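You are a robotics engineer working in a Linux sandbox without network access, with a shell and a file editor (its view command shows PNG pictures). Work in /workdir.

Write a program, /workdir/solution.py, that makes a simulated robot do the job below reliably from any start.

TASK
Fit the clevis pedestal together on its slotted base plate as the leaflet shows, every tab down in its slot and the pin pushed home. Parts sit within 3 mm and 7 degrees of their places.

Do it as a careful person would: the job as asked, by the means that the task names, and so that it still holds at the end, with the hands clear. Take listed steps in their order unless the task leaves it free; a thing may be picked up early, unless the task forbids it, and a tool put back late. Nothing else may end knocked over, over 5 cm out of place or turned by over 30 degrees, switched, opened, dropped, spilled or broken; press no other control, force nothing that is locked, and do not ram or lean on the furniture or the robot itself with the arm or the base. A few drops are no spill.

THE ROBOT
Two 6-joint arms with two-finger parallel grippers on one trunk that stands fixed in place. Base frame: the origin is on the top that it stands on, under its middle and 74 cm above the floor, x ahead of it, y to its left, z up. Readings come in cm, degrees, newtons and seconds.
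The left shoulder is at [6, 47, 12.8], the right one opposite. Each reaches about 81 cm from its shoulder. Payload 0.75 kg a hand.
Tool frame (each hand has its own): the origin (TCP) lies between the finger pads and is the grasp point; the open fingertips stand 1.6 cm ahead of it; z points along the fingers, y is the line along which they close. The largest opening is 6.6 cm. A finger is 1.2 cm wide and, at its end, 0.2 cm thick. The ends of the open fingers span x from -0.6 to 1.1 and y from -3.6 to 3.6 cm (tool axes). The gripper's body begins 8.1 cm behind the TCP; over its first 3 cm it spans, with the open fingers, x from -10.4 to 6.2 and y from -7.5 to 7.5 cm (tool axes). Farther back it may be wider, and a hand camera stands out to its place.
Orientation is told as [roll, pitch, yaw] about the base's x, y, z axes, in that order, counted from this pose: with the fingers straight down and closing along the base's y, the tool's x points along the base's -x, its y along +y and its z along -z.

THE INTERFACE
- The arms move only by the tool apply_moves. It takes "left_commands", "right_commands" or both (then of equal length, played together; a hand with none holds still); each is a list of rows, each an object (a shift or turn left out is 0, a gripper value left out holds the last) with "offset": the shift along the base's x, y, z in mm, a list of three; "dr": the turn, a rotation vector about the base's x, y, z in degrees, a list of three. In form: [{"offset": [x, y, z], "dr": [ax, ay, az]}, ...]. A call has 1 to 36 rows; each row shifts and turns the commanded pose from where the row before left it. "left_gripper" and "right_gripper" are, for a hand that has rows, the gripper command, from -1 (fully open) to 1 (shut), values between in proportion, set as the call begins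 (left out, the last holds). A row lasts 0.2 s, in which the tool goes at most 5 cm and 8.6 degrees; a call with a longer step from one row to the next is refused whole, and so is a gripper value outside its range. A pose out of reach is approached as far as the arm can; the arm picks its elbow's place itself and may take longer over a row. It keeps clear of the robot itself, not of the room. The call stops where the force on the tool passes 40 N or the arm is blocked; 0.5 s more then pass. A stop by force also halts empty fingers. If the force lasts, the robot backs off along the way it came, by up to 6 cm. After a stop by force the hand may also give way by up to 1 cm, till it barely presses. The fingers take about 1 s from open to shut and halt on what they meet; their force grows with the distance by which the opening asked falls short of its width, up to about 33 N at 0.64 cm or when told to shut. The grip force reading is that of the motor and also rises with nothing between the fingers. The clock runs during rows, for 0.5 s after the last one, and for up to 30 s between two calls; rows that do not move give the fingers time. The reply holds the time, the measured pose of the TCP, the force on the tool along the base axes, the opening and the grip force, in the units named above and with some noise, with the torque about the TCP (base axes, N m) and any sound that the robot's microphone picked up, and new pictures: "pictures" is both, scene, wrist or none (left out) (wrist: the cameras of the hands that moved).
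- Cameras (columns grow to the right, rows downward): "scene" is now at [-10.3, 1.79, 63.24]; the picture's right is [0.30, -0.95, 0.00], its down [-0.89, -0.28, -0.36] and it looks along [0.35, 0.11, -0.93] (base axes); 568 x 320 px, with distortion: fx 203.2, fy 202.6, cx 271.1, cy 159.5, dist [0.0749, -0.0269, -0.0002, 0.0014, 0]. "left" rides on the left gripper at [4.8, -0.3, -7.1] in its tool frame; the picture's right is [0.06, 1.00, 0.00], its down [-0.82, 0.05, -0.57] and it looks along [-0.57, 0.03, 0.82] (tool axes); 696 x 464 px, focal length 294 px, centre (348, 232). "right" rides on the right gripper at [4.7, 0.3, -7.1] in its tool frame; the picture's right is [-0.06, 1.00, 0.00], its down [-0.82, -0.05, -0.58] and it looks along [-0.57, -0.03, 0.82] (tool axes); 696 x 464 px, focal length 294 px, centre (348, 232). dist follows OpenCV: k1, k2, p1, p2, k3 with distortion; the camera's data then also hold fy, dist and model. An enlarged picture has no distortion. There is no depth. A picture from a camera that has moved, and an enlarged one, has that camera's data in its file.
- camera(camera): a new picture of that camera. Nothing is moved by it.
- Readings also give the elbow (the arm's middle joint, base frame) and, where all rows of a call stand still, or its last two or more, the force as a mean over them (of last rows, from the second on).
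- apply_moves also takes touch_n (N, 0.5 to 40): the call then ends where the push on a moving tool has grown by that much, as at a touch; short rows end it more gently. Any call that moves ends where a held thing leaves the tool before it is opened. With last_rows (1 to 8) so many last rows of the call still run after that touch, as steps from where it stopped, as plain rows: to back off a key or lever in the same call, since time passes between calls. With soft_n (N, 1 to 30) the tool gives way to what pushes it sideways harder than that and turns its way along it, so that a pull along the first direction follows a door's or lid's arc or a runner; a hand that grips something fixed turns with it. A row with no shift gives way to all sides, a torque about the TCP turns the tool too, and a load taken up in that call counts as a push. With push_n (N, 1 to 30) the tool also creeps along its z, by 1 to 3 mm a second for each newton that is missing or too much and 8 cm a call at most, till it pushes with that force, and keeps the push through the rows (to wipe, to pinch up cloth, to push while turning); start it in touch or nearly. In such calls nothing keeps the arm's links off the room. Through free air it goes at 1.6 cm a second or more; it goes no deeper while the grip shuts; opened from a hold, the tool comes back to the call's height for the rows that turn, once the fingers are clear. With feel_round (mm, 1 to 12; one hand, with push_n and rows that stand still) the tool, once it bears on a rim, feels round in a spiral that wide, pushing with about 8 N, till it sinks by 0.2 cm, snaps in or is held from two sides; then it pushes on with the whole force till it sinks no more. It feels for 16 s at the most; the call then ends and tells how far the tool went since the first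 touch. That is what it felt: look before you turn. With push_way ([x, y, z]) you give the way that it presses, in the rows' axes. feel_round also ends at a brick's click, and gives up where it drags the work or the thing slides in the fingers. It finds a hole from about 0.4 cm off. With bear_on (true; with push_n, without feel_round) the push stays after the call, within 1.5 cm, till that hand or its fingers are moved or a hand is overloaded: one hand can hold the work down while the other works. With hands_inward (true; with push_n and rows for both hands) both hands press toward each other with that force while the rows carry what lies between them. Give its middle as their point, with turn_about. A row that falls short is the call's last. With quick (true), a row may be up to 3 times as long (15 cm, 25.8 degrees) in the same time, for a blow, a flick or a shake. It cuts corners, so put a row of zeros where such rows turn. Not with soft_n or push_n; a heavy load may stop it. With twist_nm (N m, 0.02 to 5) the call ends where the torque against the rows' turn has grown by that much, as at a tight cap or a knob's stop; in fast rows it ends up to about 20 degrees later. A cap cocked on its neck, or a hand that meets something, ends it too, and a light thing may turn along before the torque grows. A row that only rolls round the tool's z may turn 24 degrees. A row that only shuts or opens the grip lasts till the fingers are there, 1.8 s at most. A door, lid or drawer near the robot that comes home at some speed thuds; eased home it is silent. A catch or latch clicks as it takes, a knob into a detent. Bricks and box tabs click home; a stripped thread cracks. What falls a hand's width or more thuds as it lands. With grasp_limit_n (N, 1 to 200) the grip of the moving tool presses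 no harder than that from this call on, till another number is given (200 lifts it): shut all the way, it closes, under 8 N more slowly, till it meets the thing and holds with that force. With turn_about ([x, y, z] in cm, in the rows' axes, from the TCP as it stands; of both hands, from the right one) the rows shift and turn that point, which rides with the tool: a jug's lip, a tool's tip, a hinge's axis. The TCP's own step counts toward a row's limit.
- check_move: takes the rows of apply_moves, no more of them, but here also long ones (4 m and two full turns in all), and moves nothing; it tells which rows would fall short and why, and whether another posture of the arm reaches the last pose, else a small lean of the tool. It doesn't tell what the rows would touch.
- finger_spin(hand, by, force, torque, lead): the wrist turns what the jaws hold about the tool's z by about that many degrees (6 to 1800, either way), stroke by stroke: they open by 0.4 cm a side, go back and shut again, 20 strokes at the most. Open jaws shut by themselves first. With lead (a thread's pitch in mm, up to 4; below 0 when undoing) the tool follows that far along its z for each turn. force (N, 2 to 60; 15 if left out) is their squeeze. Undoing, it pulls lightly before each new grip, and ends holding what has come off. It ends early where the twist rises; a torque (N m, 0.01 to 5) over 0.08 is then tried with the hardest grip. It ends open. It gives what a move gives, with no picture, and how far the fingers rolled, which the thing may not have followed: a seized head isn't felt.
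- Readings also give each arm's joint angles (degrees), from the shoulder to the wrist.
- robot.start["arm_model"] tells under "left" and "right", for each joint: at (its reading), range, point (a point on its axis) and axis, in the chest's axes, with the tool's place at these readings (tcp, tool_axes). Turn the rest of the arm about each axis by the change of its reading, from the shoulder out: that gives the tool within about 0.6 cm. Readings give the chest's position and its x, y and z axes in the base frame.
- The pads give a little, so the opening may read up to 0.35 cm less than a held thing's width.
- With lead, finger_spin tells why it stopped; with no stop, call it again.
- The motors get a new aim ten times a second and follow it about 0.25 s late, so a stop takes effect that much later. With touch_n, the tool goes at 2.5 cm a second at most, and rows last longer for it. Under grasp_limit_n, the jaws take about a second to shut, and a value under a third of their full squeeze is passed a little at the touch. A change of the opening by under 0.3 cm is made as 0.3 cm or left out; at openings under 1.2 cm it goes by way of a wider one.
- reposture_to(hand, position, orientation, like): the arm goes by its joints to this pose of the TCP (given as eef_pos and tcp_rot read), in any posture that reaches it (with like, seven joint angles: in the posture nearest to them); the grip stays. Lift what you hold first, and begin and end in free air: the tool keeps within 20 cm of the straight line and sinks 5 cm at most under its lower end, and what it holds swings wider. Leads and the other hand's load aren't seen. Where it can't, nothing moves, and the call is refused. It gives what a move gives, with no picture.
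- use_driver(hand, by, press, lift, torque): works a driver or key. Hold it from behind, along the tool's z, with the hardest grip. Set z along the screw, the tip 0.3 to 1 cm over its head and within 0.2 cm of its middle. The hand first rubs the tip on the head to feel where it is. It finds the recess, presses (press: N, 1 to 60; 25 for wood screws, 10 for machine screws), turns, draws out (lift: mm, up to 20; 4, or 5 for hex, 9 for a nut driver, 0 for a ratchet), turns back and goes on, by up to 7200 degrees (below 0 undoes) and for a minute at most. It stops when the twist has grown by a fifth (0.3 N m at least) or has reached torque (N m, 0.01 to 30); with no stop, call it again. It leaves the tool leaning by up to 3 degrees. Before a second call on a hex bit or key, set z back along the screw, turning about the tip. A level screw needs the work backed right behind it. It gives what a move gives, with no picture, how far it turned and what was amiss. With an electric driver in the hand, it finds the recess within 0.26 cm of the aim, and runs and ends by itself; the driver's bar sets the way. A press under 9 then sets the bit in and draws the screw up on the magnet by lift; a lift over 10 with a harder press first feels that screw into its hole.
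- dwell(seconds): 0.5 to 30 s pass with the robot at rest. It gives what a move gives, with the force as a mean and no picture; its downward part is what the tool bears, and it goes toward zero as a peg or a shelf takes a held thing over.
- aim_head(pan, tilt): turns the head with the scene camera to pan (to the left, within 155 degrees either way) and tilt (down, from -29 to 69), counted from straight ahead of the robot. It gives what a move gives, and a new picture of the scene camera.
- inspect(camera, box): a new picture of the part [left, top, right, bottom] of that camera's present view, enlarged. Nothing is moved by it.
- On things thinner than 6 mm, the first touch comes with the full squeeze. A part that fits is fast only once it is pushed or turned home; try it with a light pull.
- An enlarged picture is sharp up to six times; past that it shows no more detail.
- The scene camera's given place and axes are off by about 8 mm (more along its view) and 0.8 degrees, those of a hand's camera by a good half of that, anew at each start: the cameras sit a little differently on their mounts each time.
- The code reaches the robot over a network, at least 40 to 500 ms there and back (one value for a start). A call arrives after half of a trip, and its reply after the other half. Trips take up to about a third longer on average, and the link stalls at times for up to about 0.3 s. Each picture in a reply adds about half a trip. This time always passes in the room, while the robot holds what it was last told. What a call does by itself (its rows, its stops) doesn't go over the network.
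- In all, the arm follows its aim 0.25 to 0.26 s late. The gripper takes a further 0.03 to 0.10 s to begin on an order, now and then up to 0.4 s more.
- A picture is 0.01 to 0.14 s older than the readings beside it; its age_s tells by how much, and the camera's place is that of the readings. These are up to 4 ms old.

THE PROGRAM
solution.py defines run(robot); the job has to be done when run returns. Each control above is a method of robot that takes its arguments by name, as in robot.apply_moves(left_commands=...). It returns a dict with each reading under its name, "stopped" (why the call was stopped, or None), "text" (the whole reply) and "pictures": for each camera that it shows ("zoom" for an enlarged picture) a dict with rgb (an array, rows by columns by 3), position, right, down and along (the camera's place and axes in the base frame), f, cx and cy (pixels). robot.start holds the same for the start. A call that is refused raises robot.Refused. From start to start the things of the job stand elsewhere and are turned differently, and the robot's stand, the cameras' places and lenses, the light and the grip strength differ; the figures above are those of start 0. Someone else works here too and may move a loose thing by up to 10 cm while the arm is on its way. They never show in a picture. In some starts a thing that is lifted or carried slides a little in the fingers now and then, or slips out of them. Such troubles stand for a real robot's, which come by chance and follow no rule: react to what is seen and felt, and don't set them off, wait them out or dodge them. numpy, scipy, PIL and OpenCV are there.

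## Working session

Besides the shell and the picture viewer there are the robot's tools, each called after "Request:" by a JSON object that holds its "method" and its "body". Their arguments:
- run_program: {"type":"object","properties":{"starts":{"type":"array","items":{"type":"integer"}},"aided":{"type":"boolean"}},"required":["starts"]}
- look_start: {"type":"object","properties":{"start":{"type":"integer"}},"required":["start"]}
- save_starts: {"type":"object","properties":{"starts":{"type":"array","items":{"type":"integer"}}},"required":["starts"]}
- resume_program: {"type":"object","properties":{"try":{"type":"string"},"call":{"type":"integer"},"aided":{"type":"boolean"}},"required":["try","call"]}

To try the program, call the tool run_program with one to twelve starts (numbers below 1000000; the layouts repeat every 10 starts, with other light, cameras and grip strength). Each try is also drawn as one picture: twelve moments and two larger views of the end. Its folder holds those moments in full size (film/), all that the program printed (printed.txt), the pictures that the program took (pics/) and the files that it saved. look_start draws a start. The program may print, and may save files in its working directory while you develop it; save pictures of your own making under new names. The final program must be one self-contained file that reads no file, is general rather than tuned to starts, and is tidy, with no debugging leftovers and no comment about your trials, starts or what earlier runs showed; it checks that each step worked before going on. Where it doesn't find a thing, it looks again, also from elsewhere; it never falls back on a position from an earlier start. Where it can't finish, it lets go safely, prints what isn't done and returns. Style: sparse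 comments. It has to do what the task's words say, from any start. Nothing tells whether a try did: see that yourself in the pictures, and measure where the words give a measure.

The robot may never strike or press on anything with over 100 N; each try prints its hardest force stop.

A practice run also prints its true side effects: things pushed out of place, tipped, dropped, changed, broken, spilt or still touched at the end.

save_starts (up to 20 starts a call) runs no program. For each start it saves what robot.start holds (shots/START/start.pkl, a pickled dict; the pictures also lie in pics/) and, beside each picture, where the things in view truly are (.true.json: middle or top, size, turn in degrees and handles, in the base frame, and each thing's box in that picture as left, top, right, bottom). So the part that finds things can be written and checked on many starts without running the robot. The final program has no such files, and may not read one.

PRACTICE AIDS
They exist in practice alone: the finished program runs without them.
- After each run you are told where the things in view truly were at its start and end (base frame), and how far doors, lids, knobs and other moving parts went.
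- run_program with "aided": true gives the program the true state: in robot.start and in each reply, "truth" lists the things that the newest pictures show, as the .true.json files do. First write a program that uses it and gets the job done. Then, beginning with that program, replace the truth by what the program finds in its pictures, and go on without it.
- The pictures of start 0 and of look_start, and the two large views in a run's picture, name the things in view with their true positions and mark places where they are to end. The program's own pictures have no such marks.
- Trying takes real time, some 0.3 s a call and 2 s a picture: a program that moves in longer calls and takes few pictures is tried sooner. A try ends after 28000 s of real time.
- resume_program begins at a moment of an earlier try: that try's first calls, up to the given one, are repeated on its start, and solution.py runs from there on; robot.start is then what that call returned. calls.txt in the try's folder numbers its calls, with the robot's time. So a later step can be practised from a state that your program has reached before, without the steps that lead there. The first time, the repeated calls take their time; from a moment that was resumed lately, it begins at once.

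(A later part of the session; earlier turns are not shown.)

```bash
cd /workdir; d=$(ls -d runs/022*); echo $d; grep -v register $d/log.txt | cut -c1-150 | head -120
```

```text
runs/022_start9
857 == clevis pin | l tip[-8.  0.  5.] at[202. 313.  33.] z[ 0.01 -0.13 -0.99] face-87 | l tip[-8.  0.  5.] at[169. -43.  99.] z[ 0.22 -0.19 -0.96] fa
870   spot [0.92] 135 [-2.41  0.1  -1.57  0.11 -0.03 -2.33]
873   spot [0.88 0.9 ] 269 [-2.3   0.29 -0.95  0.04 -0.04 -2.37]
880   grasp left 23.0 33.0 [-0.09 -0.08  0.28 -0.01  0.25 -0.05]
890 TRIAL 0 -0.3
890   look [0.77 0.82] 220 [-0.42 -0.41 -0.74 -0.04 -0.27  0.07] base [180.39 -10.99  75.98]
893     at [-66.79  -0.38  -9.35   0.25  -1.17   0.19] [ 0.4 -8.  -0.8]
895     at [-63.77  -3.76  -0.3    0.12  -0.05   0.33] [ 0.6 -7.8 -0.9]
897     at [-62.9    1.4   -0.41   0.31   0.15  -0.17] [ 0.5 -7.2 -0.3]
898     at [-60.22   0.63  -0.04   0.1    0.35  -0.12] [ 0.5 -6.4 -1.6]
900     at [-57.13  -0.18  -0.8    0.11   0.05  -0.01] [ 0.1 -8.1 -1.3]
900    LUGS 0.86 up -0.0 tilt -0.1 0.90 up 0.1 tilt -0.3 | pin 0.90 [-17.31   0.02  -0.53] [-73.31   0.15  -0.68]
901     at [-56.61  -0.37   0.09   0.01   0.14   0.15] [ 0.  -6.7 -1.2]
901    LUGS 0.84 up -0.0 tilt -0.0 0.90 up 0.0 tilt -0.3 | pin 0.90 [-16.72   0.08   0.32] [-72.72   0.     0.27]
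903     at [-54.51  -0.35  -0.96   0.11  -0.06   0.12] [ 0.  -6.9 -0.9]
903    LUGS 0.85 up -0.0 tilt -0.0 0.90 up 0.0 tilt -0.3 | pin 0.91 [-14.41   0.13  -0.55] [-70.41   0.08  -0.81]
905     at [-52.45  -0.38   0.25   0.11  -0.06   0.11] [ 1.2 -6.6 -0.7]
905    LUGS 0.87 up 0.0 tilt 0.5 0.89 up 0.0 tilt -0.3 | pin 0.86 [-12.2    0.06   0.52] [-68.2    0.02   0.25]
908     at [-49.28  -0.55  -0.04   0.11  -0.05   0.12] [ 0.  -6.3 -1.7]
908    LUGS 0.87 up -0.0 tilt -0.0 0.90 up 0.0 tilt -0.3 | pin 0.91 [-9.31 -0.25  0.18] [-65.31  -0.3    0.03]
910     at [-45.81  -0.33   0.26   0.1   -0.05   0.14] [ 0.2 -6.5 -0.4]
910    LUGS 0.87 up -0.0 tilt -0.0 0.89 up 0.0 tilt -0.3 | pin 0.91 [-5.43 -0.17  0.28] [-61.43  -0.12   0.08]
913     at [-41.33  -0.37   0.18   0.1   -0.05   0.16] [-0.2 -6.7 -1.6]
913    LUGS 0.88 up 0.1 tilt 1.9 0.88 up 0.0 tilt -0.4 | pin 0.89 [-1.34 -0.17  0.47] [-57.34  -0.13   0.29]
915     at [-37.45  -0.58  -0.32   0.09   0.06   0.08] [ 0.  -6.  -1.1]
915    LUGS 0.88 up -0.1 tilt -0.1 0.89 up 0.0 tilt -0.3 | pin 0.84 [ 2.73 -0.31 -0.1 ] [-53.27  -0.3   -0.18]
917     at [-33.52  -0.03  -0.     0.09  -0.05   0.19] [ 1.3 -7.7 -1.8]
917    LUGS 0.90 up 0.3 tilt 5.2 0.88 up 0.1 tilt -0.4 | pin 0.87 [6.62 0.14 0.36] [-49.38   0.13   0.19]
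920     at [-30.23  -0.7    0.    -0.21  -0.14  -0.05] [-0.3 -6.5 -0.7]
920    LUGS 0.88 up 0.4 tilt 6.5 0.87 up 0.0 tilt -0.3 | pin 0.89 [10.   -0.65  0.3 ] [-46.    -0.47   0.01]
922     at [-28.56   0.21   0.28  -0.02   0.16  -0.06] [ 0.3 -6.9 -1.5]
922    LUGS 0.91 up 0.5 tilt 6.2 0.88 up 0.1 tilt -0.4 | pin 0.86 [11.43  0.18  0.29] [-44.57   0.34   0.42]
924     at [-26.95   0.1    0.19  -0.12   0.06  -0.05] [ 0.3 -6.6 -1.6]
924    LUGS 0.90 up 0.4 tilt 6.3 0.88 up 0.1 tilt -0.4 | pin 0.84 [13.19  0.83 -0.16] [-42.81   0.69   0.07]
926     at [-23.58   0.71   0.21  -0.03   0.07  -0.05] [ 0.1 -6.  -1.5]
926    LUGS 0.91 up 0.5 tilt 6.3 0.88 up 0.1 tilt -0.3 | pin 0.85 [16.6   0.57  0.36] [-39.4    0.78   0.34]
928     at [-18.24   0.59   0.23  -0.03  -0.03  -0.03] [ 0.5 -6.7 -2.9]
928    LUGS 0.91 up 0.5 tilt 6.4 0.89 up 0.1 tilt -0.3 | pin 0.86 [21.66  0.46  0.36] [-34.34   0.71   0.3 ]
931     at [-12.87   0.69   0.13  -0.04   0.07   0.09] [ 0.4 -7.1 -1.3]
931    LUGS 0.88 up 0.6 tilt 6.2 0.88 up 0.2 tilt -2.8 | pin 0.85 [27.27  0.62  0.14] [-28.73   0.74   0.29]
933     at [-17.44   1.18   0.04  -0.13  -0.13  -0.12] [-0.7  5.8 -1.6]
935     at [-22.53   0.43   0.23  -0.22  -0.24  -0.13] [-0.5  6.8 -2.4]
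936     at [-28.27   0.51   0.43  -0.01  -0.24  -0.09] [ 0.3  6.5 -2.9]
938     at [-34.61   0.48   0.32  -0.    -0.24  -0.12] [-0.7  5.1 -2.8]
940     at [-40.57   0.53   0.68  -0.1   -0.15  -0.13] [-0.4  5.4 -2.3]
942     at [-47.56   0.63   0.37  -0.09  -0.16  -0.16] [-0.2  6.  -2. ]
944     at [-52.08   0.36   0.66  -0.08  -0.16  -0.19] [-0.5  6.3 -2.2]
945     at [-59.64   0.52   0.53  -0.08  -0.07  -0.23] [-0.6  6.5 -2. ]
947     at [-65.31   0.27   0.82  -0.07  -0.08  -0.17] [-0.6  6.2 -1.9]
950     at [-74.23   0.51  -1.7    0.03   0.01  -0.12] [-0.4  7.1 -2.7]
950    LUGS 0.89 up 0.0 tilt -0.1 0.89 up 0.1 tilt -0.3 | pin 0.88 [-33.96   0.73  -2.04] [-89.96   0.67  -1.6 ]
950 TRIAL 0 -1
950   look [0.82 0.83] 234 [ 0.19 -0.02 -0.37  0.21 -0.5   0.03] base [181.53 -10.63  75.96]
954     at [-68.67  -1.03  -2.76  -0.     0.13   0.14] [ 0.4 -8.6 -1.3]
955     at [-65.15  -0.07  -0.33   0.    -0.07   0.14] [ 0.9 -7.6 -1.1]
957     at [-62.27   0.59  -1.61   0.    -0.17   0.06] [ 0.4 -7.1 -0.4]
958     at [-60.6    0.53  -0.61   0.    -0.17   0.07] [ 0.8 -7.6 -1.4]
960     at [-57.66   0.65  -0.84  -0.11   0.14  -0.08] [-0.6 -7.7 -1.2]
960    LUGS 0.86 up 0.2 tilt -0.0 0.89 up 0.2 tilt -0.2 | pin 0.92 [-17.88   0.57  -1.22] [-73.87   0.73  -1.12]
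962     at [-54.61   0.89  -2.11   0.09   0.05  -0.12] [ 0.1 -4.3 -1.9]
962    LUGS 0.88 up 0.2 tilt 3.3 0.88 up 0.1 tilt -0.3 | pin 0.91 [-14.     0.54  -2.5 ] [-70.     0.83  -2.7 ]
964     at [-53.83  -2.05   0.15  -0.4    0.03   0.02] [-0.2 -0.5 -3.7]
964    LUGS 0.86 up 0.2 tilt 1.7 0.88 up 0.2 tilt -0.3 | pin 0.90 [-14.03  -2.14   0.19] [-70.03  -2.04   0.06]
966     at [-52.92  -1.31  -0.27  -0.22   0.33   0.21] [ 0.2 -6.9 -0.5]
966    LUGS 0.87 up 0.3 tilt 3.2 0.88 up 0.2 tilt -0.3 | pin 0.90 [-12.93  -1.13  -0.74] [-68.93  -1.22  -0.52]
968     at [-50.92  -0.4    0.7   -0.33   0.53   0.04] [ 0.6 -7.6 -1.1]
968    LUGS 0.88 up 0.5 tilt 6.9 0.87 up 0.2 tilt -0.3 | pin 0.93 [-10.85  -0.53  -0.02] [-66.85  -0.45   0.41]
970     at [-46.81  -0.51   0.13  -0.23   0.44   0.05] [-0.2 -6.5 -1.4]
970    LUGS 0.87 up 0.1 tilt -0.1 0.89 up 0.1 tilt -0.3 | pin 0.91 [-6.87 -0.43 -0.4 ] [-62.86  -0.42  -0.07]
973     at [-43.26  -0.58   0.74  -0.23   0.45   0.06] [-0.1 -7.1 -1.8]
973    LUGS 0.87 up 0.0 tilt -0.0 0.89 up 0.1 tilt -0.3 | pin 0.92 [-3.07 -0.54 -0.08] [-59.07  -0.52   0.27]
975     at [-38.97  -0.67  -0.07  -0.24   0.55   0.09] [ 0.  -6.4 -1.5]
975    LUGS 0.85 up 0.0 tilt -0.2 0.88 up 0.1 tilt -0.3 | pin 0.85 [ 0.87 -0.67 -0.57] [-55.13  -0.6   -0.17]
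978     at [-34.26  -0.43   0.94  -0.24   0.55   0.1 ] [ 0.2 -6.4 -1.3]
978    LUGS 0.87 up 0.0 tilt -0.1 0.87 up 0.1 tilt -0.3 | pin 0.88 [ 5.88 -0.52  0.09] [-50.12  -0.49   0.49]
980     at [-31.34  -0.37   0.76  -0.24   0.45   0.11] [-0.3 -6.6 -1.7]
980    LUGS 0.88 up 0.0 tilt -0.0 0.87 up 0.1 tilt -0.3 | pin 0.91 [ 8.6  -0.51  0.1 ] [-47.4   -0.46   0.45]
982     at [-29.1   -0.47   0.48  -0.24   0.35   0.22] [-0.2 -6.2 -1.9]
982    LUGS 0.86 up 0.0 tilt -0.0 0.86 up 0.2 tilt -0.3 | pin 0.90 [10.55 -0.55  0.08] [-45.45  -0.54   0.39]
984     at [-27.79  -0.32   0.58  -0.25   0.35   0.22] [ 0.2 -6.4 -1.8]
984    LUGS 0.86 up 0.0 tilt 0.3 0.85 up 0.2 tilt -0.3 | pin 0.86 [12.02 -0.31 -0.03] [-43.98  -0.39   0.39]
986     at [-24.79  -0.02   0.89  -0.15   0.46   0.12] [ 0.8 -6.1 -2.1]
986    LUGS 0.88 up 0.4 tilt 5.0 0.88 up 0.2 tilt -0.3 | pin 0.88 [15.08  0.1   0.12] [-40.92   0.02   0.53]
988     at [-20.3   -0.04   0.79  -0.16   0.46   0.24] [ 0.2 -5.8 -2.3]
988    LUGS 0.89 up 0.6 tilt 6.7 0.87 up 0.2 tilt -0.4 | pin 0.87 [19.53  0.06  0.15] [-36.47  -0.06   0.58]
991     at [-13.99   0.37   0.74  -0.06   0.39  -0.25] [ 0.2 -7.  -2.2]
991    LUGS 0.88 up 0.7 tilt 6.9 0.88 up 0.1 tilt -0.4 | pin 0.86 [26.29  0.07 -0.11] [-29.71   0.27   0.37]
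993     at [-18.38  -0.39  -0.17  -0.25   0.17   0.16] [-0.9  5.1 -0.6]
995     at [-25.37  -0.04   0.34   0.06   0.18  -0.02] [-1.2  5.3 -2.6]
997     at [-30.6   -0.38   0.    -0.14   0.27  -0.11] [-0.1  4.9 -1.4]
998     at [-36.5   -0.09  -0.01  -0.13   0.26  -0.03] [-0.7  6.  -0.5]
1000     at [-42.36  -0.34  -0.13  -0.23   0.25  -0.05] [-0.1  6.4 -1.9]
1002     at [-48.78  -0.33  -0.19   0.09  -0.05  -0.04] [-1.1  6.3 -2.9]
1004     at [-54.36  -0.94  -0.13  -0.11   0.04  -0.04] [ 0.2  6.9 -2. ]
1005     at [-61.15  -1.39  -0.96  -0.01   0.24   0.02] [-0.3  7.3 -3.4]
1007     at [-66.08  -1.72  -0.18  -0.2    0.23   0.01] [ 0.   6.7 -3.1]
1010     at [-74.7    0.36  -1.95   0.01  -0.09   0.12] [-0.2  6.3 -0.2]
1010    LUGS 0.88 up -0.0 tilt -0.1 0.90 up 0.0 tilt -0.3 | pin 0.92 [-34.7    0.71  -2.59] [-90.7    0.51  -2.37]
1010 TRIAL 0.8 -0.3
1010   look [0.81 0.83] 234 [-0.08  0.18  0.14  0.11 -0.38 -0.13] base [181.88 -10.52  75.88]
1014     at [-68.43  -0.11  -0.21   0.11   0.08  -0.12] [ 0.5 -8.5 -1.8]
1015     at [-64.7    0.08   0.36  -0.1    0.16   0.23] [-0.1 -5.1 -2. ]
1017     at [-62.51   1.74  -0.61   0.1    0.07   0.22] [ 0.6 -7.5 -1.5]
1018     at [-59.72   0.73   0.12  -0.19  -0.22  -0.14] [ 0.2 -7.5  0.4]
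1019     at [-57.44   0.28   0.41  -0.    -0.02  -0.05] [ 0.4 -7.9 -1.5]
1019    LUGS 0.85 up 0.1 tilt -0.1 0.89 up 0.1 tilt -0.3 | pin 0.91 [-17.34   0.18   0.42] [-73.34   0.37   0.32]
1021     at [-56.1    0.64   0.71   0.    -0.02  -0.07] [ 0.4 -7.6 -1.3]
1021    LUGS 0.86 up 0.1 tilt -0.1 0.90 up 0.1 tilt -0.3 | pin 0.91 [-15.98   0.56   0.27] [-71.98   0.8    0.21]
1023     at [-53.65   0.38  -0.39  -0.01   0.09  -0.06] [ 0.7 -7.5 -0.2]
1023    LUGS 0.83 up 0.1 tilt -0.1 0.90 up 0.1 tilt -0.3 | pin 0.90 [-13.37   0.42  -0.58] [-69.37   0.59  -0.61]
1025     at [-52.17   0.69  -0.19  -0.01   0.09  -0.06] [ 0.9 -7.4 -1.1]
1025    LUGS 0.84 up 0.1 tilt -0.0 0.90 up 0.1 tilt -0.3 | pin 0.84 [-11.9    1.54  -0.61] [-67.9   1.4  -0.5]
1027     at [-49.16   0.37  -0.19  -0.01   0.09  -0.04] [ 1.8 -6.9 -1.4]
1027    LUGS 0.86 up 0.1 tilt -0.0 0.90 up 0.1 tilt -0.3 | pin 0.90 [-9.11  0.29  0.35] [-65.11   0.51   0.4 ]
1029     at [-44.85   0.62  -0.38  -0.02   0.09  -0.02] [ 0.6 -6.5 -1.3]
1029    LUGS 0.87 up 0.1 tilt -0.1 0.90 up 0.1 tilt -0.3 | pin 0.91 [-4.67  0.5  -0.44] [-60.67   0.71  -0.41]
1032     at [-41.18   0.08   0.32  -0.02   0.19   0.09] [ 1.  -8.2 -0.6]
1032    LUGS 0.87 up 0.1 tilt -0.1 0.90 up 0.1 tilt -0.3 | pin 0.92 [-1.04  0.03  0.24] [-57.04   0.2    0.36]
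1034     at [-37.25   0.25   0.05   0.08   0.1    0.09] [ 0.3 -6.6 -0.6]
1034    LUGS 0.87 up 0.1 tilt -0.1 0.90 up 0.0 tilt -0.3 | pin 0.85 [ 2.92  0.14 -0.13] [-53.08   0.33  -0.13]
```

```bash
cd /workdir && grep "LUGS\|TRIAL" runs/022_start9/log.txt | awk '$1>1034' | python -c "
import sys,re
for l in sys.stdin:
    if 'TRIAL' in l: print('\n'+l.strip()); continue
    w=re.sub(r'[\[\]]',' ',l).split(); print('(%.0f %s %s: %s/%s %s/%s)'%(float(w[15]),w[16][:4],w[17][:4],w[4],w[6],w[9],w[11]),end=' ')
"
```

```text
(7 0.51 0.11: 0.1/-0.1 0.1/-0.4) (9 0.1 0.4: 0.2/0.2 0.1/-0.4) (12 0.25 0.41: 0.1/-0.1 0.1/-0.4) (14 0.46 0.36: 0.2/1.5 0.3/1.7) (17 1.27 0.18: 0.4/3.8 0.4/5.1) (22 1.14 -0.0: 0.2/-0.1 0.5/5.7) (28 1.25 0.07: 0.4/-0.2 0.6/6.1) (-33 1.44 -0.1: 0.1/-0.0 0.2/-0.3) 
1068 TRIAL 0 -1.8
(-17 0.9 -1.1: 0.1/-0.0 0.1/-0.2) (-13 -0.8 -1.7: 0.3/4.6 0.1/-0.3) (-14 -0.0 -1.4: 0.1/-0.1 0.2/-0.3) (-12 0.45 -1.0: 0.4/5.0 0.2/-0.3) (-11 0.26 -0.1: 0.5/8.0 0.2/-0.3) (-5 0.52 -0.6: 0.1/0.3 0.2/-0.3) (-2 0.26 -0.8: 0.1/-0.1 0.1/-0.3) (2 0.53 -0.7: 0.1/-0.1 0.1/-0.3) (6 0.57 -0.6: 0.2/-0.1 0.2/-0.3) (9 0.98 -0.0: 0.2/0.1 0.2/-0.3) (11 1.03 -0.3: 0.2/-0.1 0.2/-0.3) (13 0.99 -0.4: 0.2/-0.1 0.2/0.1) (16 1. 0.04: 0.2/0.3 0.5/6.2) (21 1.01 -0.4: 0.5/5.8 0.2/-0.3) (27 1.11 -0.3: 0.6/5.8 0.2/-0.3) (-34 0.75 -2.1: 0.2/-0.0 0.2/-0.2) 
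1129 TRIAL -1.5 -0.3
(-18 -1.2 0.68: 0.2/-0.0 0.2/-0.2) (-16 -1.2 -0.0: 0.2/-0.1 0.2/-0.3) (-15 -1.6 -0.3: 0.1/-0.1 0.2/-0.3) (-13 -1.1 0.14: 0.3/4.0 0.2/-0.3) (-11 -0.7 0.52: 0.5/7.2 0.2/-0.4) (-6 -0.9 -0.0: 0.1/0.5 0.2/-0.3) (-2 -0.9 0.16: 0.0/0.2 0.2/-0.3) (3 -1.2 0.11: 0.3/0.8 0.2/-0.3) (6 -0.7 -0.4: 0.0/-0.1 0.2/-0.3) (9 -0.3 0.43: 0.1/0.0 0.2/-0.3) (11 -0.2 0.4: 0.1/-0.0 0.2/-0.3) (13 0.36 0.23: 0.1/-0.1 0.2/-0.2) (16 -0.0 0.3: 0.1/0.0 0.2/-0.4) (21 -0.0 0.06: 0.1/0.1 0.2/-0.4) (27 0.57 0.16: 0.3/0.0 0.2/-0.3) (-36 -0.3 -0.4: 0.1/-0.0 0.1/-0.3) 
1190 TRIAL 0 0.7
(-17 -0.6 1.08: 0.1/-0.0 0.1/-0.3) (-16 -1.4 1.3: 0.1/-0.0 0.1/-0.3) (-13 0.58 1.25: 0.2/1.5 0.1/-0.3) (-12 0.78 1.34: 0.3/3.8 0.1/-0.4) (-9 0.84 1.39: 0.5/8.0 0.1/-0.4) (-5 1.11 0.48: 0.7/6.4 0.1/-0.4) (-1 0.87 0.53: 0.8/6.4 0.1/-0.4) (3 0.85 0.55: 0.8/6.8 0.1/-0.4) (7 1.16 0.89: 1.2/7.6 0.1/-0.4) (10 1.23 0.85: 1.2/7.4 0.1/-0.4) (12 1.13 0.88: 1.2/7.8 0.1/-0.3) (14 1.26 1.06: 1.5/8.2 0.4/3.4) (17 1.37 1.29: 2.1/9.8 0.7/8.8) (-34 -0.0 0.25: 0.1/-0.1 0.2/-0.3) 
```

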